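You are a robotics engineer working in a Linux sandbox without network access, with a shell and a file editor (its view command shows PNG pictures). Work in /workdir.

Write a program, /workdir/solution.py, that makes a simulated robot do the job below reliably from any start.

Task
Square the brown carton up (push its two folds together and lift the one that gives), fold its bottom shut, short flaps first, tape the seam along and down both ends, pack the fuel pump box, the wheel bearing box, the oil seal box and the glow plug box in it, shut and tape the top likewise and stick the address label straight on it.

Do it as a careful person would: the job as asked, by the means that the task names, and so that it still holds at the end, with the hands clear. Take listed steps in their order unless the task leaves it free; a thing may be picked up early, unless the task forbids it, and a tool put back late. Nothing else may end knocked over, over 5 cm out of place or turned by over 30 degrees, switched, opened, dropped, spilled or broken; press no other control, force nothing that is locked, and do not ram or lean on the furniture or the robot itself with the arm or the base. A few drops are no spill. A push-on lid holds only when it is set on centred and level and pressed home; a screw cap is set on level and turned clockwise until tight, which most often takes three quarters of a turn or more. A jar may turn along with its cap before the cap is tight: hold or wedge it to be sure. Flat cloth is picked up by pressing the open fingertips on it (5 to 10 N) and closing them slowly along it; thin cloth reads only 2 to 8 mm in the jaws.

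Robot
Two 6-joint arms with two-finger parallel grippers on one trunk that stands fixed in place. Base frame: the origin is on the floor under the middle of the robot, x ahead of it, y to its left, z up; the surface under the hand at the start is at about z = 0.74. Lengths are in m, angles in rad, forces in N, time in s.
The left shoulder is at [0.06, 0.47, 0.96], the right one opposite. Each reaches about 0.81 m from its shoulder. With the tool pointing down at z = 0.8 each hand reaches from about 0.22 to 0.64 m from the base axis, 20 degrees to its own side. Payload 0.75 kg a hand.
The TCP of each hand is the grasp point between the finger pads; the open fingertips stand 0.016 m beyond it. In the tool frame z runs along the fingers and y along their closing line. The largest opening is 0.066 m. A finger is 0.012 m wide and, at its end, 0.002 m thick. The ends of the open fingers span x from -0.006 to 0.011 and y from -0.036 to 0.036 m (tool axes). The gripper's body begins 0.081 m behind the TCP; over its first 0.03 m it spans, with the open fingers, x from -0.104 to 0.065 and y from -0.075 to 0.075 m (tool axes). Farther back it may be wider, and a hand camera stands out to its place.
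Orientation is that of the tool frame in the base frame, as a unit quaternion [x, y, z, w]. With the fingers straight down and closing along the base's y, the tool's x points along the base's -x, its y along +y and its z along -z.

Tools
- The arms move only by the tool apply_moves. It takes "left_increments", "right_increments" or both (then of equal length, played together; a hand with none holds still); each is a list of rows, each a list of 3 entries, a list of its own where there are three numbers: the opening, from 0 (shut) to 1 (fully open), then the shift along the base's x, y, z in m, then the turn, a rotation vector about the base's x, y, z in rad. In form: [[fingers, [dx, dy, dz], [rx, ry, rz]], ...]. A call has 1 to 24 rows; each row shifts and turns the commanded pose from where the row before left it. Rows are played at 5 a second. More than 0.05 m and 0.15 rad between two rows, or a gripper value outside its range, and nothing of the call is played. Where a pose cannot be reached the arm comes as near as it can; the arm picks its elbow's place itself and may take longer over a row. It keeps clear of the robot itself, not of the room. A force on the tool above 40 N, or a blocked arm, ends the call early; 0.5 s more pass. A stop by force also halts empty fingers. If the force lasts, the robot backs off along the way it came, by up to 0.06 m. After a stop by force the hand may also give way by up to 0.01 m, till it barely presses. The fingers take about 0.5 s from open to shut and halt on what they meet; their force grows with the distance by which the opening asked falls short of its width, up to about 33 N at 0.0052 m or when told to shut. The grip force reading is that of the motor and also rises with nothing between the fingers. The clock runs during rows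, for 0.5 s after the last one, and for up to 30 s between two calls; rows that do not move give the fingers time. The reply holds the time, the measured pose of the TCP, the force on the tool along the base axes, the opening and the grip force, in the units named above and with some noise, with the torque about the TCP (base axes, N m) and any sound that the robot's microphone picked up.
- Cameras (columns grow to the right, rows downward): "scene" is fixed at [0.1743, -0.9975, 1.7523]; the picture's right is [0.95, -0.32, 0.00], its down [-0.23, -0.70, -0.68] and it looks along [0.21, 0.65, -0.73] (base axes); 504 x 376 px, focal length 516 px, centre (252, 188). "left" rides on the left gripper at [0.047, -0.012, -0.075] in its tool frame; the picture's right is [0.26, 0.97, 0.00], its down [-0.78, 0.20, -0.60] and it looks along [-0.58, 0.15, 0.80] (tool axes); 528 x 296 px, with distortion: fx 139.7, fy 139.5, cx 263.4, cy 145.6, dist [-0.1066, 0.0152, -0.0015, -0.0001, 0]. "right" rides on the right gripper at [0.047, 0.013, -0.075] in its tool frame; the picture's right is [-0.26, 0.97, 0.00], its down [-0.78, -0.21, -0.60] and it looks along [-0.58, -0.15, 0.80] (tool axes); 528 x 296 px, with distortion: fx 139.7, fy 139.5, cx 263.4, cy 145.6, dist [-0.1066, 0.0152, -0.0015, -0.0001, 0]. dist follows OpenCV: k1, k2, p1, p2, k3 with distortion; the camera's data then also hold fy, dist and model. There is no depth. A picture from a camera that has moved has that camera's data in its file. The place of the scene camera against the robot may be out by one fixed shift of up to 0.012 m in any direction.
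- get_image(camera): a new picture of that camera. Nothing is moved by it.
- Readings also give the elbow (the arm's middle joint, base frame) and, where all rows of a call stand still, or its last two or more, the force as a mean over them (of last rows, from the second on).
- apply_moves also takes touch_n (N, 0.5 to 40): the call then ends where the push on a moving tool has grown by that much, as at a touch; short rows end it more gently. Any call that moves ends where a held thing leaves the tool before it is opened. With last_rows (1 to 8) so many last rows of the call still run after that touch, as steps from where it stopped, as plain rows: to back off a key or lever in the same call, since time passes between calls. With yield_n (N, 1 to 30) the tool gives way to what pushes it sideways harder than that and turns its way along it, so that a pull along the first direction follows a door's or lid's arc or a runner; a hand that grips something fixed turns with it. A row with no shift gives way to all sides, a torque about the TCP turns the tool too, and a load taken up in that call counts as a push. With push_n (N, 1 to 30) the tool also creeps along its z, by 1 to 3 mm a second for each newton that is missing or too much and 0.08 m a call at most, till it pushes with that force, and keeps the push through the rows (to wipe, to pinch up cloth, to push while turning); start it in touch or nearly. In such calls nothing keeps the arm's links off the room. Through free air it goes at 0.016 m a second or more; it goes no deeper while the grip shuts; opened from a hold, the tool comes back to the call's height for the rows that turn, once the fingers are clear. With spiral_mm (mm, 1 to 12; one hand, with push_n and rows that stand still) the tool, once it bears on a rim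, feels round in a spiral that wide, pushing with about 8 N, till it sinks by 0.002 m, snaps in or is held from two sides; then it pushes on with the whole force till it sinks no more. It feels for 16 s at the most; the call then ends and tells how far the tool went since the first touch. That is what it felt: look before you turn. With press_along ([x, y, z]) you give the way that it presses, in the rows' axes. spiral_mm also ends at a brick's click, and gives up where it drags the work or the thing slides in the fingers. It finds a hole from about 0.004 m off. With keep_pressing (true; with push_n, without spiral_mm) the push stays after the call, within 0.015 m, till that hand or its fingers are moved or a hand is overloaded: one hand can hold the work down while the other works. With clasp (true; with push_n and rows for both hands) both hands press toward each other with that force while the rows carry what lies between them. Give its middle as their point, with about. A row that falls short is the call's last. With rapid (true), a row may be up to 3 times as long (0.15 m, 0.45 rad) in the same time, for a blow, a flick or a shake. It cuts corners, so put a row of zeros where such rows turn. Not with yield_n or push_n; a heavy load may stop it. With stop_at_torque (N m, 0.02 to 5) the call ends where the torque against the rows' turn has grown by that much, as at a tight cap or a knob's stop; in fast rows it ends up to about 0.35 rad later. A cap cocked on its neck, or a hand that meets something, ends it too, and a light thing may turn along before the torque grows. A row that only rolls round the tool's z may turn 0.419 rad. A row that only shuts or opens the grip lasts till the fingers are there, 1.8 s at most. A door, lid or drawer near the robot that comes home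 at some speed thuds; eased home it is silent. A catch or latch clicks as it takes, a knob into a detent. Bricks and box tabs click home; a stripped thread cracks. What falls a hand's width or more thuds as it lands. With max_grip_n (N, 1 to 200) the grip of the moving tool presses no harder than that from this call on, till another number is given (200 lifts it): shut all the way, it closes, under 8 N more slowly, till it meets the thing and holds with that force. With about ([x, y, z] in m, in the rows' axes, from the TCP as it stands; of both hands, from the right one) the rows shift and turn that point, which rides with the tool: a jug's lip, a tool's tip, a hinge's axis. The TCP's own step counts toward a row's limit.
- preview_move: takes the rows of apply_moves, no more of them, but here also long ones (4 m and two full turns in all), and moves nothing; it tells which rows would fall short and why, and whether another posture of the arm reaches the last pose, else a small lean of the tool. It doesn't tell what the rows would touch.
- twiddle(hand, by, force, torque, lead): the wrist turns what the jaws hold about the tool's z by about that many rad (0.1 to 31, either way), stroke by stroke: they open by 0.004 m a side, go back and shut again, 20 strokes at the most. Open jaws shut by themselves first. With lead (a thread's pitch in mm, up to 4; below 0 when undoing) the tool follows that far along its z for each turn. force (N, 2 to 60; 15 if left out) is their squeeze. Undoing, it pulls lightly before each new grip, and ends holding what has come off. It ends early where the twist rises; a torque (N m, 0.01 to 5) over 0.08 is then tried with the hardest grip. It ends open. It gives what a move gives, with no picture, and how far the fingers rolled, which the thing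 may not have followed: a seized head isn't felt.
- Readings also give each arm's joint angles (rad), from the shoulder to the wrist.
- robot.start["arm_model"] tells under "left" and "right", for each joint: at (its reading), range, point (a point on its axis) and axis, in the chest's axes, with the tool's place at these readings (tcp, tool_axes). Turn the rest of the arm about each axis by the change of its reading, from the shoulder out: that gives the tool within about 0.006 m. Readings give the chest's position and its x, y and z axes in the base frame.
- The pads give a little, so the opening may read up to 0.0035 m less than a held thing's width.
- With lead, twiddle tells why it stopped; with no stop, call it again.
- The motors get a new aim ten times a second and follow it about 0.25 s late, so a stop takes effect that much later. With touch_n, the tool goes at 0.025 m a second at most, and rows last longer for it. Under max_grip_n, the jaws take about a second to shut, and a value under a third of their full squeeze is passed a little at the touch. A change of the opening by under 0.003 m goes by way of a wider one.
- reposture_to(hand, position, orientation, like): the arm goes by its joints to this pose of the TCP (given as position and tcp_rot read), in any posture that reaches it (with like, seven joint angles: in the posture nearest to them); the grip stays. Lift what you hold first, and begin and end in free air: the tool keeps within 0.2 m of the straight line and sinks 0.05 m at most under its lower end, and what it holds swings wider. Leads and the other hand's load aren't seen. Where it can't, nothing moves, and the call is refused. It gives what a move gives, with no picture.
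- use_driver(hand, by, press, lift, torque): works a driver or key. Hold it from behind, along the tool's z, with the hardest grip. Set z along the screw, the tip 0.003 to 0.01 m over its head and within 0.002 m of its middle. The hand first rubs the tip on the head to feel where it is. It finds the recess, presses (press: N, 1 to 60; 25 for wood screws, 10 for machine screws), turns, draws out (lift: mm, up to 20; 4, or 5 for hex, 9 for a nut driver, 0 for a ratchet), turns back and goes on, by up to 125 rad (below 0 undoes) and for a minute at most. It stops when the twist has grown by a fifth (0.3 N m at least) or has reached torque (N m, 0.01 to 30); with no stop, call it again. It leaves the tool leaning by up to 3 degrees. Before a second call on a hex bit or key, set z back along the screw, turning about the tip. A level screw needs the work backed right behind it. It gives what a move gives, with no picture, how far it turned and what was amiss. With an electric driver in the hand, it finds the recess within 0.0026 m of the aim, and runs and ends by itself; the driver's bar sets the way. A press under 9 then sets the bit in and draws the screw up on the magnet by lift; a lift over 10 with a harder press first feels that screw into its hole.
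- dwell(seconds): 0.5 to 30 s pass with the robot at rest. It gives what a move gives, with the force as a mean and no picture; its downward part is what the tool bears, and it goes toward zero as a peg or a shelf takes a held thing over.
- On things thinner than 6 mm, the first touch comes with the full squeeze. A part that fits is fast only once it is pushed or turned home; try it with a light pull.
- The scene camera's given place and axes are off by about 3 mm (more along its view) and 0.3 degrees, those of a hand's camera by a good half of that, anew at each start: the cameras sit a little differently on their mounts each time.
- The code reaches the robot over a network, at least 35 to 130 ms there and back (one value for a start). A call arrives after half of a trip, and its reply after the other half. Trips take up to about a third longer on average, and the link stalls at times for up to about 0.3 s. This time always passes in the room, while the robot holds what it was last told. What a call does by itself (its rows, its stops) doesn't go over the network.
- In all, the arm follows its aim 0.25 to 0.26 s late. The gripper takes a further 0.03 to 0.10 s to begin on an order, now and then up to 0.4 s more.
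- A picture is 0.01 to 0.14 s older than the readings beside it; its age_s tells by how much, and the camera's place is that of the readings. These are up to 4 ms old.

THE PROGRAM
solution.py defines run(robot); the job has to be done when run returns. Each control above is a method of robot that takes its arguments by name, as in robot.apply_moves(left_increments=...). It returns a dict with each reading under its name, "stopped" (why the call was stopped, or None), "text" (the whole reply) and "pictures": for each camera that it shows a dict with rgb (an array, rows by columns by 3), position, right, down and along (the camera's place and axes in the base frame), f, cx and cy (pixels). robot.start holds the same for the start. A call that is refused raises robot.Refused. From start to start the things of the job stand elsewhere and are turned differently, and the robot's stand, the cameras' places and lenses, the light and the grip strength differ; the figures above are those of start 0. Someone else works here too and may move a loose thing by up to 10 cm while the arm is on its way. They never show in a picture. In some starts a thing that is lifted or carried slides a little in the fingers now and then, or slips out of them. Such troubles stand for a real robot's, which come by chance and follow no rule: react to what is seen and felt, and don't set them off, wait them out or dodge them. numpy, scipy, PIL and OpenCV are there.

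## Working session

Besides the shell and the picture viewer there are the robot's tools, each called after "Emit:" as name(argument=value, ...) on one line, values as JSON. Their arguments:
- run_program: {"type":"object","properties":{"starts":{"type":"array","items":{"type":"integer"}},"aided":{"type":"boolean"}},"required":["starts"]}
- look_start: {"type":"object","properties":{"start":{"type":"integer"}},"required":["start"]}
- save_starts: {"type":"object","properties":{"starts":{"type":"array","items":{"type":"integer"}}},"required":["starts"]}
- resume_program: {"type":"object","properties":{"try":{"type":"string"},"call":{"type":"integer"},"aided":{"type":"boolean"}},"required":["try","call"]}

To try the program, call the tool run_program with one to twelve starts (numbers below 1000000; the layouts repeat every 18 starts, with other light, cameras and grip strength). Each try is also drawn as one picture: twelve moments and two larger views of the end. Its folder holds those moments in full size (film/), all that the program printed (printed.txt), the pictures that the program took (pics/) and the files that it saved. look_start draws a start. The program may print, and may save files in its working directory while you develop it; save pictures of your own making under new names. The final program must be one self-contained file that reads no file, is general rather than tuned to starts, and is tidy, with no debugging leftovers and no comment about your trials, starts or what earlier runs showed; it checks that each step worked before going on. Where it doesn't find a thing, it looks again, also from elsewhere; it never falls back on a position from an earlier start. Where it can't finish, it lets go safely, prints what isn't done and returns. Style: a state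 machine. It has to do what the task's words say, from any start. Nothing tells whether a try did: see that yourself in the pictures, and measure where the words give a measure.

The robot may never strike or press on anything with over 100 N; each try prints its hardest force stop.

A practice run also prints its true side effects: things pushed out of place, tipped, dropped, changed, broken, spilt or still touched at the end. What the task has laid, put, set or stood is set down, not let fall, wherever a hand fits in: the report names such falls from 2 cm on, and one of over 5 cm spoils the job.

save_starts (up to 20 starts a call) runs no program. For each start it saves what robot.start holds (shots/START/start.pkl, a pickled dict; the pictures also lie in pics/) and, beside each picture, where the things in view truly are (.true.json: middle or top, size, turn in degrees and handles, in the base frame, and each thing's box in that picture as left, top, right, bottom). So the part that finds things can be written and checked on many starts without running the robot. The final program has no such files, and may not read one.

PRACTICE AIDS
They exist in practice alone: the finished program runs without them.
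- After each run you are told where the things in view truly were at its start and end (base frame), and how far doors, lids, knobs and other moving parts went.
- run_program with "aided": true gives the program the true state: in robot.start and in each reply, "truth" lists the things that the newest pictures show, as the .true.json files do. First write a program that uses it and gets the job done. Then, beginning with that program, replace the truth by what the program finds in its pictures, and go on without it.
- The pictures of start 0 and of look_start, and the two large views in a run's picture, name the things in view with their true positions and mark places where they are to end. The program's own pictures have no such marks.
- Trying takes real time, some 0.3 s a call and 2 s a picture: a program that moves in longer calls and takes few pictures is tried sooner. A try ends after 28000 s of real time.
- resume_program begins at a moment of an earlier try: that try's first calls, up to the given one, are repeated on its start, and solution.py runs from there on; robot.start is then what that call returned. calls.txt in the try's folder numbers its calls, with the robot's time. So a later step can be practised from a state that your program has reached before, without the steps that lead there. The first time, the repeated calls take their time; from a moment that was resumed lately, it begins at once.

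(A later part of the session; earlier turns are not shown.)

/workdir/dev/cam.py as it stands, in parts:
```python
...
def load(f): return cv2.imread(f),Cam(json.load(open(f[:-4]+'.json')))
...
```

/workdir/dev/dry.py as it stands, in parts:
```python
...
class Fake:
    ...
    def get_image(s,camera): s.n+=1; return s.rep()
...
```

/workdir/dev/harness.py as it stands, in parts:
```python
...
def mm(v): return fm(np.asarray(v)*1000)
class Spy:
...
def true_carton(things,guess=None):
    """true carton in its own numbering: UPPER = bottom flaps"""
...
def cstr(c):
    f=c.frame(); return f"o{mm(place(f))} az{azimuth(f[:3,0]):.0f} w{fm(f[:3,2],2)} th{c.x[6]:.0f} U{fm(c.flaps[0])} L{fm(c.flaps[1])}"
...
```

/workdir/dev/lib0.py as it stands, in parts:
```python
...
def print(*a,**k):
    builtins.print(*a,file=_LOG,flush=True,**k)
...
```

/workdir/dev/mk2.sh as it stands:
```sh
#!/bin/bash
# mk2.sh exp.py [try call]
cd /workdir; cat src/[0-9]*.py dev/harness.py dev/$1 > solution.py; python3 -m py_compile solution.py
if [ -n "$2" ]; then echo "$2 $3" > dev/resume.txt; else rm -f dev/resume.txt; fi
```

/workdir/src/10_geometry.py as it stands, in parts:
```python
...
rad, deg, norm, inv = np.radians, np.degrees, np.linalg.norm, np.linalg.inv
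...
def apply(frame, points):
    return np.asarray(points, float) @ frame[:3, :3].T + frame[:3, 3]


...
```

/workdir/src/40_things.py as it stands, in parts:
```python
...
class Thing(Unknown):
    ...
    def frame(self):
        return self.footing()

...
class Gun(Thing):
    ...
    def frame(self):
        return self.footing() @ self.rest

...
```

View /workdir/runs/107_start116/film.png

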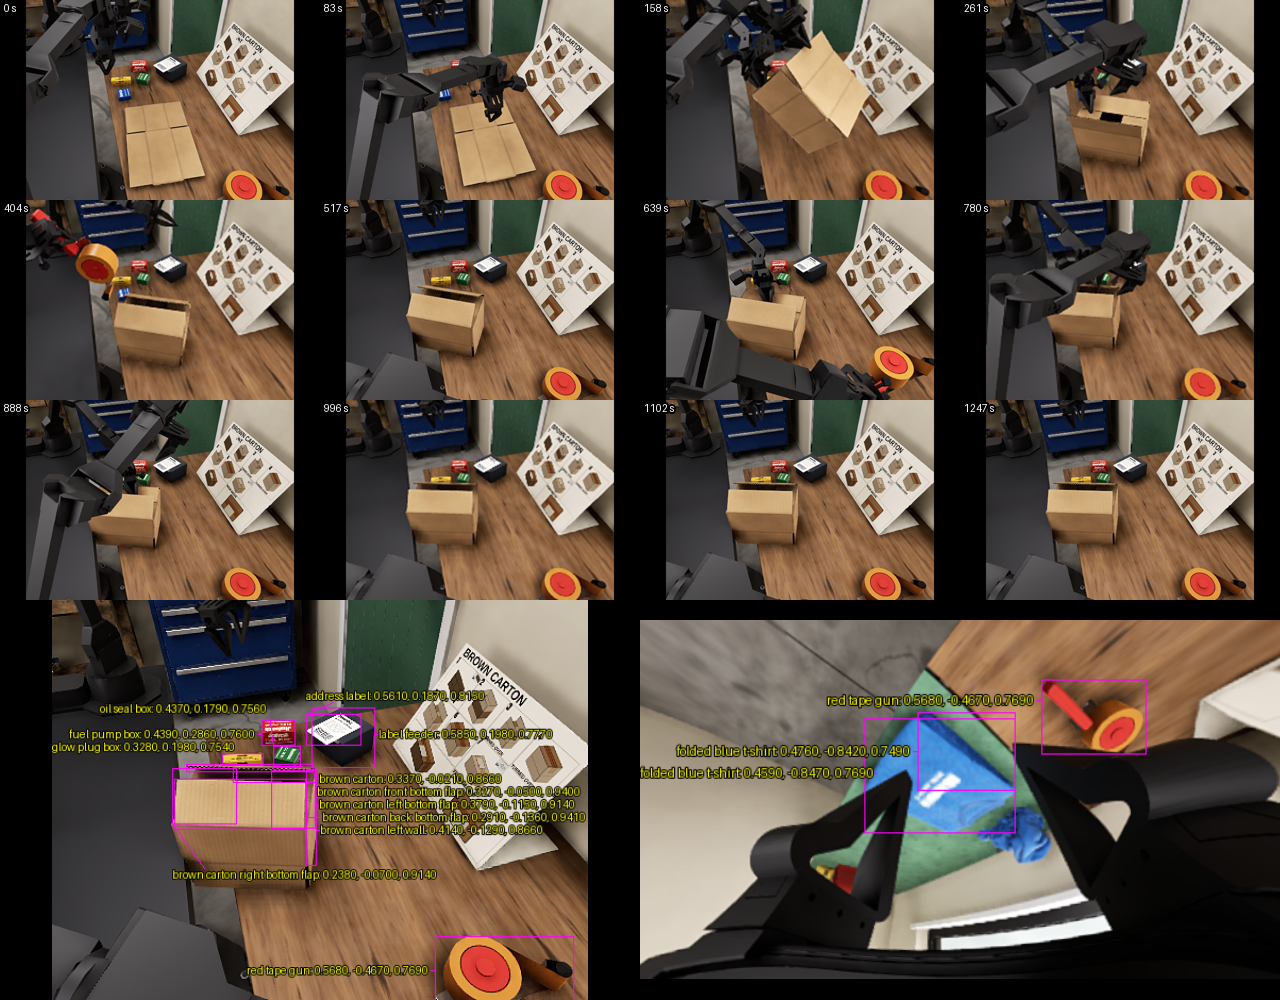

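View /workdir/runs/107_start112/film.png

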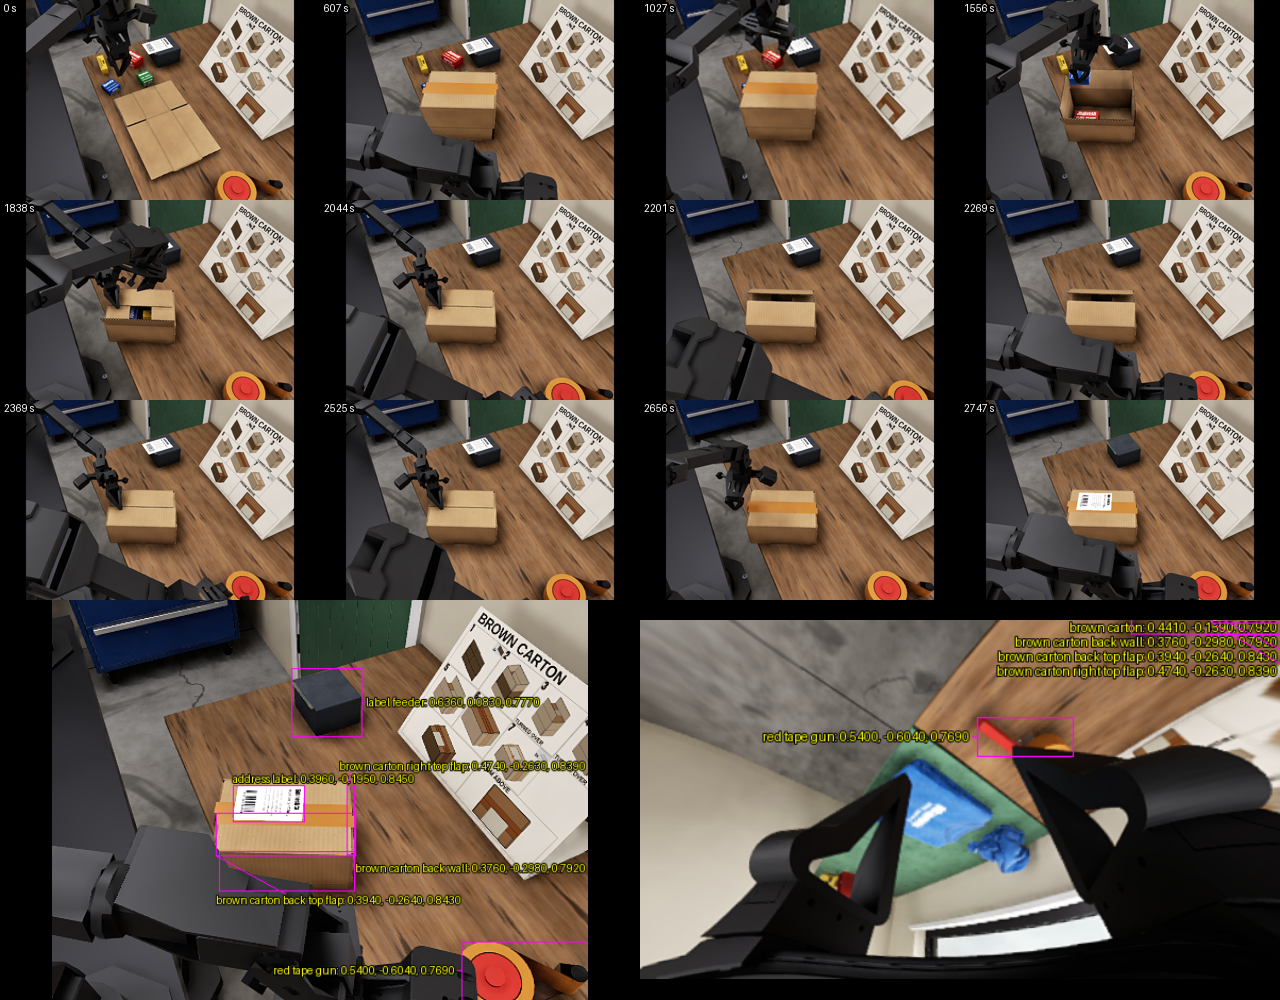

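```bash
cd /workdir && cat src/62_fold.py; ls runs/107_start116/pics | grep png | tr '\n' ' ' | cut -c1-900
```

```text
    # -------- folding the flaps

    def rake(self, wall, along, *rest):
        """Folds a flap with the sloping back of a finger, which presses the carton down as well.

        rest: the fingertip's way on from there, as distance inward, height and the hand's tilt."""
        carton, arm, out = self.carton, self.right, self.carton.walls()[2][wall]
        angles = rad(np.linspace(min(carton.flaps[UPPER, wall], 53), 53, 5))
        way = [(FLAP * np.sin(a) - 0.018, FLAP * np.cos(a) - 0.016, 30) for a in angles]
        way = [np.add(way[0], (-0.004, 0.05, 0)), np.add(way[0], (-0.004, 0.012, 0)), *way, *rest]
        frames = arm.choose([[tip_at(carton.near(wall, inward, height, along), leaning(azimuth(out), tilt, roll))
                              @ pose(X * -0.015) for inward, height, tilt in way] for roll in (90, -90)])
        arm.grip = 0.0
        arm.travel(*frames)
        arm.move(frames[1])
        arm.settle()
        return frames[2:]

    def fold_short(self):
        for wall in (FAR, NEAR):
            way = self.rake(wall, 0, (0.053, 0.013, 30), (0.054, -0.002, 30), (0.046, -0.018, 30))
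            self.right.move(*way, speed=0.05)
            self.right.settle(Z)
            self.right.check_down("a short flap")
            self.rig.robot.dwell(seconds=CREASING)
            self.right.shift(Z * 0.146 - self.carton.walls()[2][wall] * 0.008)
            self.carton.flaps[UPPER, wall] = 66
            self.follow(self.look("right", "scene"), corner=1.5, flaps=np.eye(4)[wall] * 7 + 1)
        return "fold_long"

    def on_rim(self, *angles):
        """Frames in which the back of the left hand's lower finger lies on the LEFT flap's rim."""
        def frame(angle):
            tool = leaning(azimuth(self.carton.frame()[:3, 1]) + 25, np.interp(angle, (45, 90), (88, 63)), 90)
            tool = facing(tool, X)
            return pose(self.carton.flap_point(LEFT, FLAP, 0.076, angle), tool) @ pose(Y * 0.008 * np.sign(tool[2, 1]))

        return [frame(angle) for angle in angles]

    def fold_long(self):
        """The right hand holds both short flaps down from between them while the left one folds a long flap."""
        carton, left, right = self.carton, self.left, self.right
        course, across, _ = axes(carton.frame()).T
        aside = np.interp(carton.flaps[UPPER, RIGHT], (-25, -5), (0.2, 0.1))
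        tool = facing(pointing(course * 0.49 - across * aside - Z, course), across)
        covered = carton.flaps[UPPER, LEFT] > 35             # then the short flaps are held down already
        hold = tip_at(carton.near(LEFT, 0.081, 0.06 if covered else -0.019, 0.0265), tool)
        arc = self.on_rim(*np.linspace(min(carton.flaps[UPPER, LEFT], 45), 45, 5), 60, 75, 88)
        left.grip, right.grip = 0.0, 1.0
        right.travel(raised(hold, 0.13), hold)
        left.travel(raised(arc[0], 0.025), *arc)
        right.move(raised(hold, 0.045))
        right.settle()
        right.move(hold, speed=0.04)
        right.settle(Z)
        left.move(raised(arc[0], 0.006))
        left.settle()
        left.move(arc[0])
        left.press(across * 1.5 - Z * 7)
        left.move(*arc[1:5], speed=0.04)
        right.move(raised(hold, 0.02), shifted(hold, across * 0.02 + Z * 0.06), shifted(hold, across * 0.02 + Z * 0.14))
        left.press(-Z * 7)
        left.move(*arc[5:], speed=0.05)
        left.press(-Z * 12)
        left.check_down("the first long flap")
        carton.flaps[UPPER] = 90, 90, carton.flaps[UPPER, RIGHT], 90
        self.follow(self.look("right", "left", "scene"), corner=1.5, flaps=vec(2, 0, 2, 0))
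        return "shut"

    def brace(self, aside, along=0.0):
        """The left hand presses the carton down from beside the seam."""
        left, (course, across, _) = self.left, axes(self.carton.frame()).T
        above = shifted(self.on_rim(88)[0], Z * 0.012 - across * aside + course * along)
        if "press" in left.loads:
            left.let_up(Z * 0.015)
        else:
            left.grip = 0.0
            left.travel(raised(above, 0.03), raised(above, -0.03))
        left.move(above)
        left.touch(-Z, 0.035, "the carton")
        left.press(-Z * 14)

    def shut(self):
        """The right hand folds the other long flap; then a finger of the left one lies across the seam."""
        carton, left, right = self.carton, self.left, self.right
        pin = lower_tip_at(carton.near(LEFT, 0.06, CARD / 2, -0.025), axes(right.aim), right.grip)
        right.move(raised(pin, 0.012))
        right.press(-Z * 10, aim=pin)
        self.brace(0.034)
        right.let_up(Z * 0.12)
        way, arc = self.rake(RIGHT, 0.04, (0.051, 0.014, 20), (0.051, 0.002, 8)), self.on_rim(45, 60, 75, 90)
        right.move(way[0])
        right.press(-Z * 4)
        right.move(*way[1:], speed=0.05)
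        right.press(-Z * 13)
        right.check_down("the second long flap")
        left.let_up(Z * 0.06)
        left.move(*arc[:2], speed=0.05)
        left.press(-Z * 5)
        left.move(*arc[2:], speed=0.05)
        left.press(-Z * 14)
        left.check_down("the seam")
        right.let_up(Z * 0.12)
        carton.flaps[UPPER] = 90
        self.follow(self.look("right", "left", "scene"), corner=1.5, flaps=2)
        return "take_gun"

000_left.png 000_right.png 000_scene.png 003_right.png 006_right.png 009_left.png 011_left.png 014_left.png 016_left.png 019_left.png 024_right.png 026_right.png 029_right.png 031_right.png 035_right.png 037_scene.png 040_right.png 041_scene.png 057_right.png 058_scene.png 065_left.png 066_right.png 067_scene.png 105_right.png 106_scene.png 112_left.png 114_left.png 116_left.png 133_left.png 134_right.png 135_scene.png 142_right.png 143_left.png 144_scene.png 146_right.png 147_left.png 148_scene.png 155_right.png 156_left.png 157_scene.png 170_right.png 171_scene.png 185_right.png 186_scene.png 209_right.png 210_left.png 211_scene.png 245_right.png 246_left.png 247_scene.png 250_right.png 251_scene.png 252_right.png 253_scene.png 258_right.png 259_scene.png 267_right.png 268_left.png 269_scene.png 274_right.png 275_left.png 276_scene.png 340_right.png 341_scene.png 344_right.png 347_righ
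```

```bash
cd /workdir && cat dev/tile.py; ls runs/107_start116/pics | grep png | tr '\n' ' ' | cut -c880-1500; echo; awk '$1>=276 && $1<=362 {printf "%s:%s ", $1,$2}' runs/107_start116/calls.txt; echo; awk '$1>=276 && $1<=350 {printf "%s:%s ", $1,$2}' runs/107_start119/calls.txt | cut -c1-100; python3 - <<'E'
import cv2,numpy as np
P='/workdir/runs/107_start116/pics/'
n=['247_scene','276_scene','341_scene','246_left','275_left','274_right']
a=[cv2.resize(cv2.imread(P+x+'.png'),(504,376) if 'scene' in x else (504,283)) for x in n]
cv2.imwrite('/workdir/v/a116.png',np.vstack([np.hstack(a[:3]),np.hstack(a[3:])]))
E
```

```text
#!/usr/bin/env python3
import sys,cv2,numpy as np,os
# tile.py out cols scale files...
out,cols,sc=sys.argv[1],int(sys.argv[2]),float(sys.argv[3])
ims=[]
for f in sys.argv[4:]:
    crop=None
    if '@' in f: f,c=f.split('@'); crop=list(map(int,c.split(',')))
    im=cv2.imread(f)
    if crop: im=im[crop[1]:crop[3],crop[0]:crop[2]]
    im=cv2.resize(im,None,fx=sc,fy=sc,interpolation=cv2.INTER_CUBIC if sc>1 else cv2.INTER_AREA)
    cv2.putText(im,os.path.basename(f)[:-4],(3,14),0,0.5,(0,255,255),1)
    ims.append(im)
h=max(i.shape[0] for i in ims); w=max(i.shape[1] for i in ims)
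rows=(len(ims)+cols-1)//cols
g=np.zeros((rows*h,cols*w,3),np.uint8)
for k,im in enumerate(ims): g[k//cols*h:k//cols*h+im.shape[0],k%cols*w:k%cols*w+im.shape[1]]=im
cv2.imwrite('/workdir/v/'+out+'.png',g)
44_right.png 347_right.png 348_scene.png 388_left.png 390_left.png 392_left.png 395_right.png 397_right.png 399_right.png 401_scene.png 428_right.png 429_left.png 430_scene.png 464_right.png 465_left.png 466_scene.png 469_right.png 470_scene.png 471_right.png 472_scene.png 476_right.png 477_scene.png 485_right.png 486_left.png 487_scene.png 490_right.png 491_left.png 492_scene.png 535_right.png 536_scene.png 552_left.png 554_left.png 556_left.png 559_right.png 561_right.png 563_right.png 566_scene.png 590_right.png 591_left.png 592_scene.png 618_left.png 620_left.png 622_left.png 626_right.png 628_right.png 630_ri

276:373.1 277:374.5 278:375.3 279:376.1 280:376.9 281:377.7 282:378.5 283:379.3 284:380.5 285:383.5 286:384.9 287:388.1 288:389.2 289:391.3 290:392.7 291:393.9 292:394.9 293:397.5 294:398.8 295:400.0 296:402.9 297:404.1 298:406.9 299:411.2 300:414.7 301:417.9 302:419.3 303:420.1 304:420.9 305:422.1 306:423.1 307:424.3 308:425.9 309:426.0 310:426.1 311:432.4 312:437.0 313:437.1 314:443.2 315:445.9 316:445.9 317:446.1 318:450.6 319:453.3 320:454.5 321:456.3 322:457.9 323:458.8 324:459.7 325:461.5 326:462.3 327:463.1 328:463.9 329:464.8 330:465.8 331:466.6 332:467.4 333:468.2 334:469.4 335:470.8 336:473.2 337:474.4 338:476.8 339:478.0 340:478.8 341:480.0 342:481.2 343:482.4 344:483.9 345:484.7 346:485.5 347:486.5 348:487.9 349:488.8 350:491.0 351:492.3 352:496.9 353:500.4 354:501.4 355:501.5 356:503.3 357:503.4 358:505.5 359:505.6 360:507.5 361:509.3 362:509.4 
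276:356.4 277:357.1 278:357.9 279:358.6 280:359.4 281:360.6 282:363.5 283:364.7 284:367.9 285:369.0 
```

View /workdir/v/a116.png

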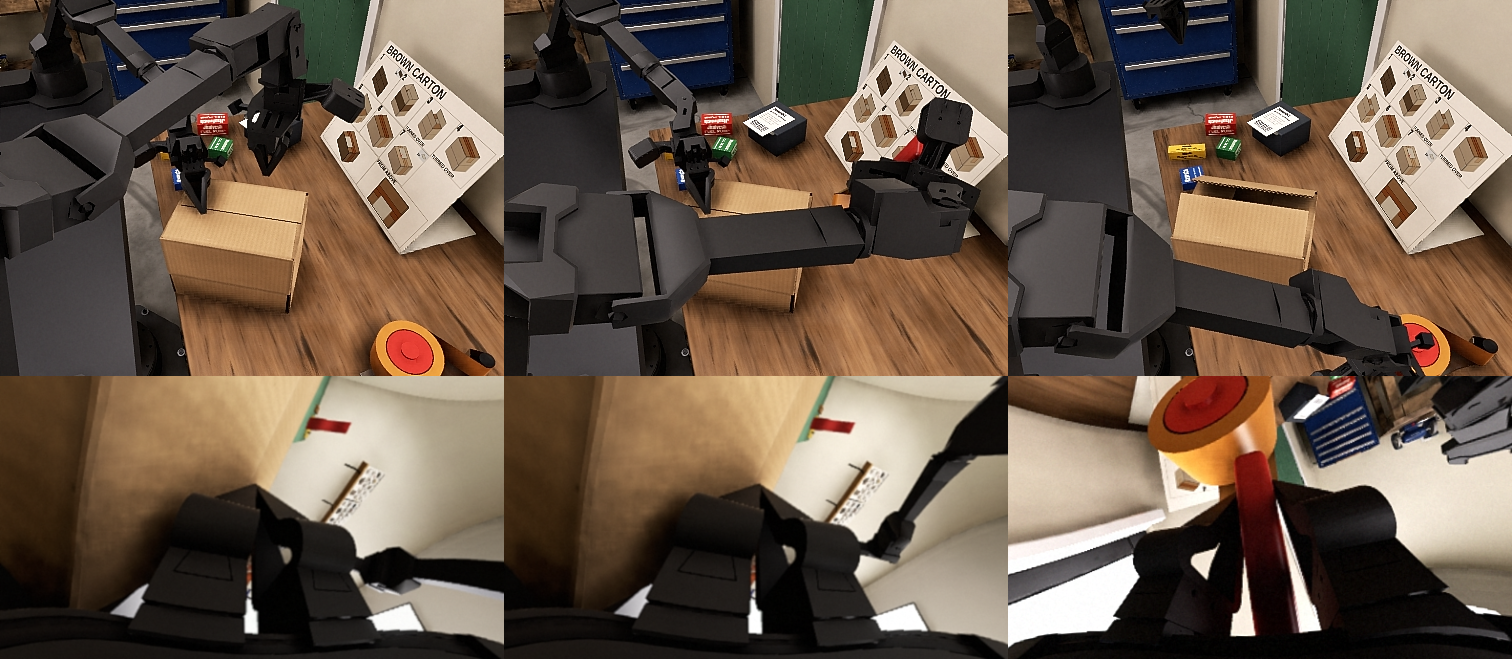

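```bash
cd /workdir && echo "def run(robot): steps(robot,stop=('turn_over',),verbose=('tape',),limit=13)" > dev/x10.py && dev/mk2.sh x10.py && awk '$1>=240 && $1<=310 {printf "%s:%s%s ", $1,$2,($4=="get_image"?"i":"")}' runs/107_start116/calls.txt
```

```text
240:327.7i 241:327.8i 242:328.0i 243:334.6 244:340.1 245:341.6 246:344.3 247:344.4i 248:344.6i 249:344.8i 250:346.0 251:346.8 252:347.6 253:348.4 254:349.6 255:350.9 256:351.7 257:352.5 258:353.3 259:354.1 260:354.9 261:355.8 262:357.8 263:358.6 264:359.4 265:360.2 266:361.0 267:361.8 268:362.6 269:363.4 270:364.2 271:365.0 272:365.8 273:367.0 274:371.1 275:372.3 276:373.1 277:374.5 278:375.3 279:376.1 280:376.9 281:377.7 282:378.5 283:379.3 284:380.5 285:383.5 286:384.9 287:388.1 288:389.2 289:391.3 290:392.7 291:393.9 292:394.9 293:397.5 294:398.8 295:400.0 296:402.9 297:404.1 298:406.9 299:411.2 300:414.7 301:417.9 302:419.3 303:420.1 304:420.9 305:422.1 306:423.1 307:424.3 308:425.9 309:426.0i 310:426.1i 
```

Emit:
run_program(starts=[116], aided=true)

```text
start 116: the program ran to its end; ended at 432 s after 331 calls; force stops 0; side effects: none; picture: runs/108_start116/film.png
truly, at the start (base frame, m): fuel pump box middle [0.439, 0.286, 0.76], turned 167.0 degrees; brown carton inside top [0.379, -0.099, 0.818], turned -97.0 degrees; wheel bearing box middle [0.324, 0.098, 0.752], turned 89.0 degrees; oil seal box middle [0.437, 0.179, 0.756], turned -123.0 degrees; glow plug box middle [0.328, 0.198, 0.754], turned -11.0 degrees; address label middle [0.561, 0.187, 0.815], turned -66.0 degrees; label feeder middle [0.585, 0.198, 0.777], turned -66.0 degrees; brown carton left bottom flap middle [0.344, -0.059, 0.748], turned to 0.0 degrees (shut 90.0, open 0.0); brown carton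 front bottom flap middle [0.335, -0.093, 0.742], turned to 0.0 degrees (shut 90.0, open 0.0); brown carton back bottom flap middle [0.317, -0.242, 0.751], turned to 0.0 degrees (shut 90.0, open 0.0); brown carton left wall middle [0.428, -0.069, 0.748], turned to 2.0 degrees (shut 90.0, open 0.0); brown carton right bottom flap middle [0.316, -0.277, 0.744], turned to -0.0 degrees (shut 90.0, open 0.0); brown carton back wall middle [0.405, -0.253, 0.751], turned to 178.0 degrees (shut 90.0, open 0.0); brown carton left top flap middle [0.512, -0.08, 0.748], turned to 0.0 degrees (shut 90.0, open 0.0); brown carton right wall middle [0.401, -0.288, 0.744], turned to 2.0 degrees (shut 90.0, open 0.0); brown carton front top flap middle [0.512, -0.115, 0.742], turned to 0.0 degrees (shut 90.0, open 0.0)
truly, at the end (base frame, m): brown carton middle [0.423, -0.127, 0.866], turned 150.0 degrees; fuel pump box middle [0.439, 0.286, 0.76], turned 167.0 degrees; brown carton inside top [0.385, -0.194, 0.911], turned 150.0 degrees; wheel bearing box middle [0.324, 0.098, 0.752], turned 89.0 degrees; oil seal box middle [0.437, 0.179, 0.756], turned -123.0 degrees; glow plug box middle [0.328, 0.198, 0.754], turned -11.0 degrees; address label middle [0.561, 0.187, 0.815], turned -66.0 degrees; red tape gun middle [0.567, -0.468, 0.769], turned 11.0 degrees; brown carton left wall middle [0.479, -0.248, 0.866], turned to 87.4 degrees (shut 90.0, open 0.0); brown carton left top flap middle [0.479, -0.248, 0.782], turned to -0.8 degrees (shut 90.0, open 0.0); brown carton left bottom flap middle [0.446, -0.227, 0.913], turned to 89.7 degrees (shut 90.0, open 0.0); brown carton back wall middle [0.341, -0.257, 0.866], turned to 92.6 degrees (shut 90.0, open 0.0); brown carton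 back top flap middle [0.341, -0.256, 0.778], turned to 1.1 degrees (shut 90.0, open 0.0); brown carton back bottom flap middle [0.36, -0.224, 0.917], turned to 90.0 degrees (shut 90.0, open 0.0); label feeder middle [0.585, 0.198, 0.777], turned -66.0 degrees; brown carton front bottom flap middle [0.404, -0.16, 0.917], turned to 89.7 degrees (shut 90.0, open 0.0)
truly, parts that move: brown carton left bottom flap turns from 90 (shut) to 0 (open) degrees: 0 at the start, 0 to 117.2 on the way, 89.7 at the end; brown carton front bottom flap turns from 90 (shut) to 0 (open) degrees: 0 at the start, -6.4 to 90.3 on the way, 89.7 at the end; brown carton back bottom flap turns from 90 (shut) to 0 (open) degrees: 0 at the start, -27.7 to 90.3 on the way, 90 at the end; brown carton left wall turns from 90 (shut) to 0 (open) degrees: 2 at the start, 2 to 135 on the way, 87.4 at the end; brown carton right bottom flap turns from 90 (shut) to 0 (open) degrees: -0 at the start, -0 to 112.7 on the way, 89.7 at the end; brown carton back wall turns from 90 (shut) to 0 (open) degrees: 178 at the start, 45 to 178 on the way, 92.6 at the end; brown carton left top flap turns from 90 (shut) to 0 (open) degrees: 0 at the start, -1 to 0 on the way, -0.8 at the end; brown carton right wall turns from 90 (shut) to 0 (open) degrees: 2 at the start, 2 to 135 on the way, 87.4 at the end
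```

```bash
cd /workdir && sed -n '/=== tape/,/=== put_gun/p' runs/108_start116/log.txt | cut -c1-150 | head -64; for s in 113 114 115 117 118 119 120 121 122 123; do python3 - $s <<'E'
import sys,re
L=[l.split() for l in open(f'/workdir/runs/107_start{sys.argv[1]}/calls.txt')]
t=[float(l[1]) for l in L]; s=''.join('i' if l[3]=='get_image' else ('.' if b-a<0.95 else str(min(int(b-a),9))) for l,a,b in zip(L[1:],t,t[1:]))
print(sys.argv[1],re.findall(r'iii[1.]\.*11\.*[12]\.+1[34]1',s))
E
done
```

```text
=== tape at call 239 t=324 cpu=30
    travel:480 #243 r (582,-307,1065) e(-1,-0,-1) r(-0,0,0) F(-5,-1,-5) w21.7 lee0.80
  follow_gun #246 x(7,-2,-1)(0,49,0) truth-est centre(-1,1,-0) handle(-1,3,-0) tilt92 roller in carton(-165,-6,-42) o(381,-199,866)
    move:483 #247 r (568,-298,1042) e(1,-0,-6) r(-0,1,0) F(5,1,-3) w21.7 lee0.84
    settle:484 #251 r (567,-297,1050) e(0,1,2) r(0,-0,0) F(-0,0,-6) w21.7 lee0.86
    move:486 #252 r (550,-289,1049) e(1,-0,1) r(-0,-0,-0) F(4,1,-4) w21.7 lee0.92
    press:487 #253 r (547,-286,1048) e(-2,2,1) r(0,0,-0) F(5,-2,-4) w21.7 lee0.92
    shift:475 #254 r (546,-286,1047) e(1,-0,-0) r(0,0,-1) F(8,-0,-3) w21.7 lee0.92
    shift:475 #255 r (544,-287,1048) e(2,-3,0) r(1,0,-1) F(7,-1,-3) w21.7 lee0.93
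    shift:475 #256 r (540,-286,1049) e(2,-4,1) r(1,0,-1) F(8,-2,-4) w22.0 lee0.95
    shift:475 #257 r (538,-285,1048) e(3,-5,1) r(1,-0,-1) F(9,-2,-3) w22.0 lee0.96
    shift:475 #258 r (536,-285,1049) e(4,-7,2) r(1,-0,-1) F(8,-2,-3) w22.0 lee0.97
   GUN on wall #260  carton(-125,-2,-60) o(381,-200,866) T0.87 w22.0 0 set()
    shift:490 #261 r (533,-282,1094) e(1,-4,-1) r(-0,0,-1) F(4,-2,-6) w22.3 lee0.93
    shift:493 #262 r (533,-282,1096) e(1,-3,-2) r(-0,0,-1) F(4,-3,-7) w22.3 lee0.93
    shift:493 #263 r (532,-281,1100) e(1,-3,0) r(0,0,-1) F(5,-3,-6) w22.3 lee0.92
    shift:493 #264 r (532,-282,1102) e(1,-3,0) r(-0,0,-0) F(3,-2,-6) w22.3 lee0.92
    shift:493 #265 r (532,-282,1103) e(1,-3,-1) r(-0,0,-1) F(3,-2,-6) w22.3 lee0.92
    shift:493 #266 r (532,-281,1105) e(0,-3,-0) r(0,0,-0) F(3,-2,-6) w22.3 lee0.91
    shift:493 #267 r (532,-281,1108) e(0,-3,1) r(0,0,-0) F(4,-3,-6) w22.3 lee0.90
    shift:493 #268 r (532,-281,1111) e(0,-3,2) r(0,0,-0) F(2,-2,-5) w22.3 lee0.89
    shift:493 #269 r (530,-281,1113) e(3,-5,3) r(0,-0,-1) F(9,-2,-2) w22.3 lee0.91
    shift:493 #270 r (528,-279,1116) e(1,-3,4) r(0,0,-1) F(5,-3,-3) w22.3 lee0.90
    shift:493 #271 r (528,-279,1116) e(1,-3,2) r(0,0,-1) F(4,-3,-4) w22.3 lee0.90
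    shift:493 #272 r (528,-279,1117) e(0,-3,2) r(0,-0,-1) F(4,-2,-6) w22.3 lee0.90
    shift:493 #273 r (524,-273,1124) e(-3,2,6) r(1,0,-0) F(-0,-1,-5) w22.3 lee0.87
    shift:493 #274 r (518,-266,1120) e(-5,8,2) r(1,1,-0) F(4,-0,-0) w21.7 lee0.88
    press:496 #275 r (509,-267,1121) e(2,-3,1) r(0,-0,-1) F(4,0,6) w21.7 lee0.93
   GUN on top #277  carton(-83,-9,11) o(381,-200,866) T-0.47 w21.7 3 {'rip'}
    move:498 #278 r (350,-176,1127) e(0,-2,-1) r(-0,-0,-0) F(2,1,4) w21.7 lee0.83
   GUN half #280  carton(12,-11,11) o(381,-200,866) T0.09 w21.7 6 {'rip'}
    let_up:363 #282 l (319,-166,936) e(-2,-1,-4) r(0,-0,-0) F(-0,0,-1) w0.0 lee0.44
    move:367 #283 l (380,-125,937) e(2,2,-2) r(0,0,0) F(1,-1,-0) w0.0 lee0.44
    touch:368 #290 l (381,-128,928) e(2,-0,10) r(-1,-0,0) F(-1,2,5) w0.0 lee0.42
    press:369 #291 l (381,-128,927) e(3,-0,9) r(-1,-0,1) F(-0,2,20) w0.0 lee0.42
    move:502 #292 r (257,-120,1119) e(3,-1,-5) r(-1,-0,-0) F(2,-2,5) w22.0 lee0.96
   GUN end #294  carton(92,-10,14) o(381,-199,866) T0.48 w22.0 8 {'rip'}
    press:504 #295 r (256,-119,1120) e(2,0,-4) r(-1,0,-1) F(1,0,-0) w22.0 lee0.97
    move:505 #296 r (141,-58,1051) e(-2,-2,-11) r(0,2,-1) F(1,-2,-6) w21.7 lee0.83
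   GUN past #298  carton(142,-4,-9) o(381,-199,866) T-0.34 w21.7 8 {'rip'}
    press:507 #299 r (155,-63,1045) e(2,-1,-2) r(-1,0,-0) F(-3,4,-5) w21.7 lee0.86
    shift:475 #300 r (157,-64,1046) e(0,-0,-1) r(-0,0,0) F(-4,5,-5) w22.0 lee0.87
    shift:475 #301 r (158,-65,1047) e(-2,1,-1) r(-0,0,0) F(-4,4,-4) w22.0 lee0.88
   GUN near wall #303  carton(123,-9,-21) o(381,-199,866) T-0.86 w22.0 9 {'rip'}
    shift:510 #304 r (159,-66,994) e(-1,0,-3) r(-0,0,0) F(-4,3,-3) w22.0 lee0.94
   GUN down #306  carton(122,-10,-75) o(381,-199,866) T-0.79 w22.0 10 {'rip'}
      NOTE #307 heard: snap
    move:512 #307 r (211,-94,1048) e(-8,6,7) r(1,-1,2) F(-6,7,-0) w22.6 lee0.92
   GUN cut #309  carton(132,-3,-64) o(381,-199,866) T-0.77 w22.6 10 {'snap', 'rip'}
    let_up:514 #311 r (194,-86,1038) e(0,-1,-3) r(-0,0,-1) F(-1,-2,-4) w22.0 lee1.00
    move:515 #312 r (186,-82,1157) e(1,-2,-1) r(0,1,-1) F(-1,-3,-6) w22.0 lee0.91
    let_up:516 #314 l (394,-100,943) e(1,1,-5) r(1,-0,0) F(3,-4,-1) w0.0 lee0.49
    travel:30 #317 l (360,269,1030) e(-0,-1,0) r(0,-0,-0) F(2,-2,1) w0.0 lee0.93
=== put_gun_back at call 317 t=411 cpu=32
113 ['iii1....11....2............141', 'iii1.11.1...........141']
114 ['iii1....11.......2..............141', 'iii1....11.....2..............141']
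115 ['iii1....11...1.............141']
117 ['iii1.11...1.............141']
118 ['iii1....11....1..............141', 'iii1.11......1.............141']
119 ['iii1..11....2..........141', 'iii1....11...2...........141']
120 ['iii1....11.....1...............141', 'iii1.11....1..............141']
121 ['iii1.11.....2..............141', 'iii1....11......2............141']
122 ['iii1..11......2............141']
123 ['iii1....11.......2...............141', 'iii1...11...2............141']
```

```bash
cd /workdir && P=runs/107_start116/pics; python3 dev/tile.py a116 3 1 $P/344_right.png $P/347_right.png $P/348_scene.png@100,130,504,376 $P/340_right.png $P/490_right.png $P/535_right.png; sed -n 236,239p runs/107_start116/calls.txt; sed -n 305,320p runs/107_start116/calls.txt | tr '\n' ';'
```

```text
236 323.0 s apply_moves
237 323.8 s apply_moves
238 325.0 s apply_moves
239 327.6 s apply_moves
305 422.1 s apply_moves;306 423.1 s apply_moves;307 424.3 s apply_moves;308 425.9 s apply_moves;309 426.0 s get_image;310 426.1 s get_image;311 432.4 s apply_moves;312 437.0 s apply_moves;313 437.1 s get_image;314 443.2 s apply_moves;315 445.9 s apply_moves;316 445.9 s get_image;317 446.1 s get_image;318 450.6 s apply_moves;319 453.3 s apply_moves;320 454.5 s reposture_to;
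```

View /workdir/v/a116.png

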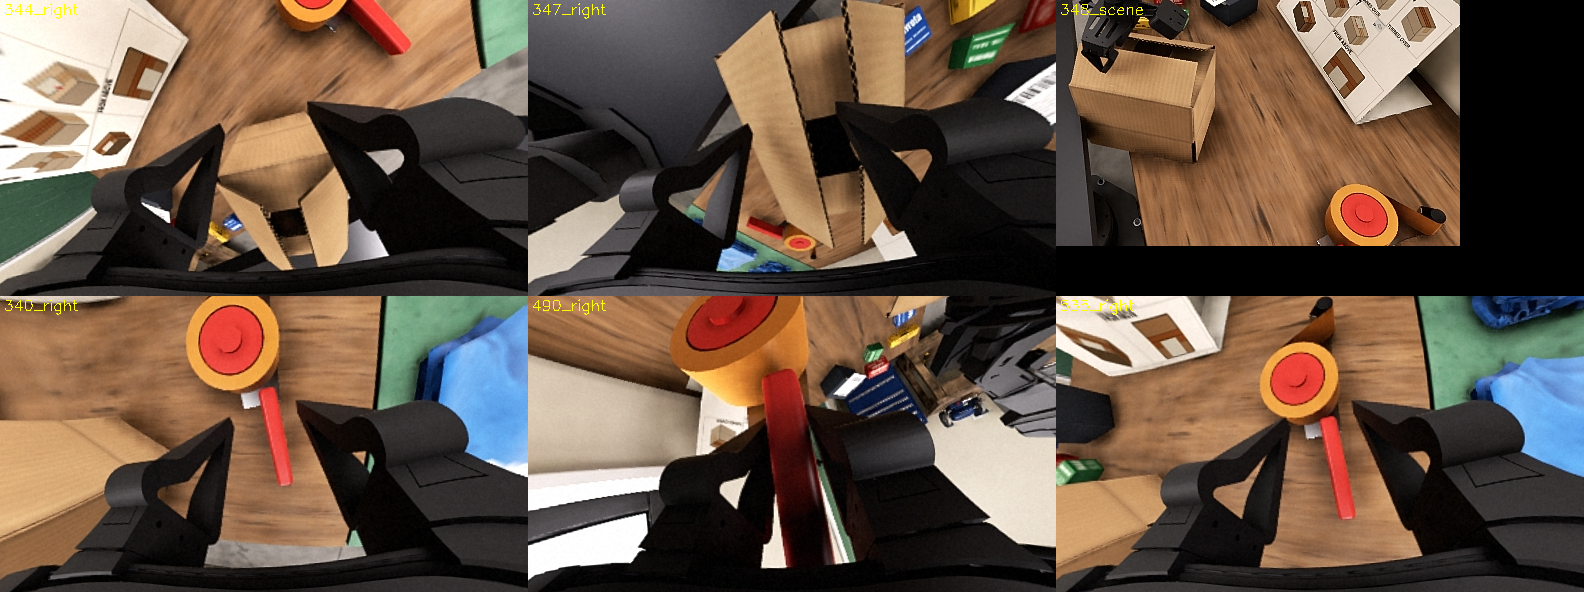

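```bash
cd /workdir && cat > dev/x11.py <<'E'
def run(robot):
    global SPY
    SPY=Spy(robot); print(robot.start['text'][-900:] if 0 else [l for l in robot.start['text'].split('\n') if re.match('heard|right_(pos|con|tor|grip|tcp)|left_(pos|con)',l)])
    d={}
    for c in ('scene','left','right'): SPY.get_image(camera=c); d.update(SPY.fresh)
    c=true_carton(d); print(c and cstr(c)); t=d.get('red tape gun'); print(t)
    if c and t:
        f=inv(c.frame()); print('centre',mm(apply(f,t['centre'])),'handle',mm(apply(f,t['handles'][0])))
E
dev/mk2.sh x11.py
```

```text
(no output)
```

Emit:
resume_program(try="107_start116", call=274, aided=true)

```text
start 116: the program ran to its end; ended at 371 s after 3 calls; force stops 0; side effects: sp carton back bottom is still touched; sp gun is still touched; sp carton front bottom is still touched; picture: runs/109_start116/film.png
truly, at the start (base frame, m): fuel pump box middle [0.439, 0.286, 0.76], turned 167.0 degrees; brown carton inside top [0.379, -0.099, 0.818], turned -97.0 degrees; wheel bearing box middle [0.324, 0.098, 0.752], turned 89.0 degrees; oil seal box middle [0.437, 0.179, 0.756], turned -123.0 degrees; glow plug box middle [0.328, 0.198, 0.754], turned -11.0 degrees; address label middle [0.561, 0.187, 0.815], turned -66.0 degrees; label feeder middle [0.585, 0.198, 0.777], turned -66.0 degrees; brown carton left bottom flap middle [0.344, -0.059, 0.748], turned to 0.0 degrees (shut 90.0, open 0.0); brown carton front bottom flap middle [0.335, -0.093, 0.742], turned to 0.0 degrees (shut 90.0, open 0.0); brown carton back bottom flap middle [0.317, -0.242, 0.751], turned to 0.0 degrees (shut 90.0, open 0.0); brown carton left wall middle [0.428, -0.069, 0.748], turned to 2.0 degrees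 (shut 90.0, open 0.0); brown carton right bottom flap middle [0.316, -0.277, 0.744], turned to -0.0 degrees (shut 90.0, open 0.0); brown carton back wall middle [0.405, -0.253, 0.751], turned to 178.0 degrees (shut 90.0, open 0.0); brown carton left top flap middle [0.512, -0.08, 0.748], turned to 0.0 degrees (shut 90.0, open 0.0); brown carton right wall middle [0.401, -0.288, 0.744], turned to 2.0 degrees (shut 90.0, open 0.0); brown carton front top flap middle [0.512, -0.115, 0.742], turned to 0.0 degrees (shut 90.0, open 0.0)
truly, at the end (base frame, m): brown carton middle [0.423, -0.133, 0.866], turned 152.0 degrees; brown carton inside top [0.387, -0.201, 0.911], turned 152.0 degrees; wheel bearing box middle [0.324, 0.098, 0.752], turned 89.0 degrees; oil seal box middle [0.437, 0.179, 0.756], turned -123.0 degrees; glow plug box middle [0.328, 0.198, 0.754], turned -11.0 degrees; address label middle [0.561, 0.187, 0.815], turned -66.0 degrees; brown carton right bottom flap middle [0.318, -0.166, 0.913], turned to 90.0 degrees (shut 90.0, open 0.0); brown carton back bottom flap middle [0.363, -0.232, 0.917], turned to 90.3 degrees (shut 90.0, open 0.0); red tape gun middle [0.385, -0.181, 1.076], turned 26.0 degrees; brown carton front bottom flap middle [0.405, -0.167, 0.917], turned to 89.7 degrees (shut 90.0, open 0.0); brown carton back wall middle [0.346, -0.266, 0.866], turned to 92.5 degrees (shut 90.0, open 0.0); brown carton left bottom flap middle [0.45, -0.232, 0.913], turned to 90.0 degrees (shut 90.0, open 0.0); brown carton right top flap middle [0.286, -0.147, 0.781], turned to 0.8 degrees (shut 90.0, open 0.0); brown carton back top flap middle [0.347, -0.263, 0.778], turned to 4.5 degrees (shut 90.0, open 0.0); brown carton front top flap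 middle [0.423, -0.132, 0.778], turned to -1.3 degrees (shut 90.0, open 0.0); brown carton left wall middle [0.483, -0.252, 0.866], turned to 87.5 degrees (shut 90.0, open 0.0)
truly, parts that move: brown carton left bottom flap turns from 90 (shut) to 0 (open) degrees: 0 at the start, 0 to 114 on the way, 90 at the end; brown carton front bottom flap turns from 90 (shut) to 0 (open) degrees: 0 at the start, -6.7 to 90.4 on the way, 89.7 at the end; brown carton back bottom flap turns from 90 (shut) to 0 (open) degrees: 0 at the start, -29.2 to 90.3 on the way, 90.3 at the end; brown carton left wall turns from 90 (shut) to 0 (open) degrees: 2 at the start, 2 to 135 on the way, 87.5 at the end; brown carton right bottom flap turns from 90 (shut) to 0 (open) degrees: -0 at the start, -0 to 113.4 on the way, 90 at the end; brown carton back wall turns from 90 (shut) to 0 (open) degrees: 178 at the start, 45 to 178 on the way, 92.5 at the end; brown carton left top flap turns from 90 (shut) to 0 (open) degrees: 0 at the start, -0.8 to 0 on the way, -0.7 at the end; brown carton right wall turns from 90 (shut) to 0 (open) degrees: 2 at the start, 2 to 135 on the way, 87.5 at the end
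['left_position: [0.3333, -0.1664, 0.9276]', 'left_contact_force: [-0.1, 0.9, 15.6]', 'right_position: [0.3476, -0.1759, 1.1129]', 'right_tcp_rot: [-0.542, 0.677, 0.115, 0.485]', 'right_contact_force: [2.7, 1.3, 2.2]', 'right_torque: [0.19, -0.13, 0.0]', 'right_gripper_width: 0.0217']
o(384,-199,866) az152 w(-0.00,-0.00,1.00) th88 U(90,90,90,90) L(-1,1,4,-1)
{'name': 'red tape gun', 'centre': [0.385, -0.181, 1.076], 'size': [0.307, 0.125, 0.058], 'yaw': 26.0, 'tilt': 112, 'foot_top_z': [0.911, 1.24], 'handles': [[0.331, -0.192, 1.153]]}
centre (8,-17,210) handle (50,18,287)
```

```bash
cd /workdir && ls runs/109_start116/pics/*.png; python3 dev/tile.py a116 3 1 runs/109_start116/pics/*_{scene,left,right}.png; grep -h "tilt" runs/108_start116/log.txt | cut -c1-200 | head; python3 - <<'E'
import pickle,glob
for f in sorted(glob.glob('/workdir/runs/108_start116/p02[78]*.pkl')):
    c,p,t,l=pickle.load(open(f,'rb'))
    for x in t or []:
        if 'gun' in x['name']: print(f[-8:],c,x,l['right_position'],l['right_tcp_rot'])
E
```

```text
runs/109_start116/pics/311_scene.png
runs/109_start116/pics/312_left.png
runs/109_start116/pics/313_right.png
  follow_gun #239 x(7,-0,1)(1,48,0) truth-est centre(-0,2,-2) handle(1,2,-1) tilt24 roller in carton(-426,93,-102) o(381,-199,866)
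  follow_gun #246 x(7,-2,-1)(0,49,0) truth-est centre(-1,1,-0) handle(-1,3,-0) tilt92 roller in carton(-165,-6,-42) o(381,-199,866)
0276.pkl left {'name': 'red tape gun', 'centre': [0.514, -0.276, 1.063], 'size': [0.307, 0.125, 0.058], 'yaw': 126.0, 'tilt': 94, 'foot_top_z': [0.901, 1.226], 'handles': [[0.508, -0.279, 1.158]]} [0.506, -0.2673, 1.1121] [-0.471, 0.817, 0.208, 0.26]
0277.pkl scene {'name': 'red tape gun', 'centre': [0.514, -0.276, 1.063], 'size': [0.307, 0.125, 0.058], 'yaw': 126.0, 'tilt': 94, 'foot_top_z': [0.901, 1.226], 'handles': [[0.508, -0.279, 1.158]]} [0.506, -0.2673, 1.1121] [-0.471, 0.817, 0.208, 0.26]
0279.pkl left {'name': 'red tape gun', 'centre': [0.376, -0.195, 1.081], 'size': [0.307, 0.125, 0.058], 'yaw': -18.0, 'tilt': 93, 'foot_top_z': [0.914, 1.248], 'handles': [[0.335, -0.178, 1.165]]} [0.3508, -0.1765, 1.1257] [-0.536, 0.757, 0.019, 0.374]
0280.pkl scene {'name': 'red tape gun', 'centre': [0.376, -0.195, 1.081], 'size': [0.307, 0.125, 0.058], 'yaw': -18.0, 'tilt': 93, 'foot_top_z': [0.914, 1.248], 'handles': [[0.335, -0.178, 1.165]]} [0.3508, -0.1765, 1.1257] [-0.536, 0.757, 0.019, 0.374]
```

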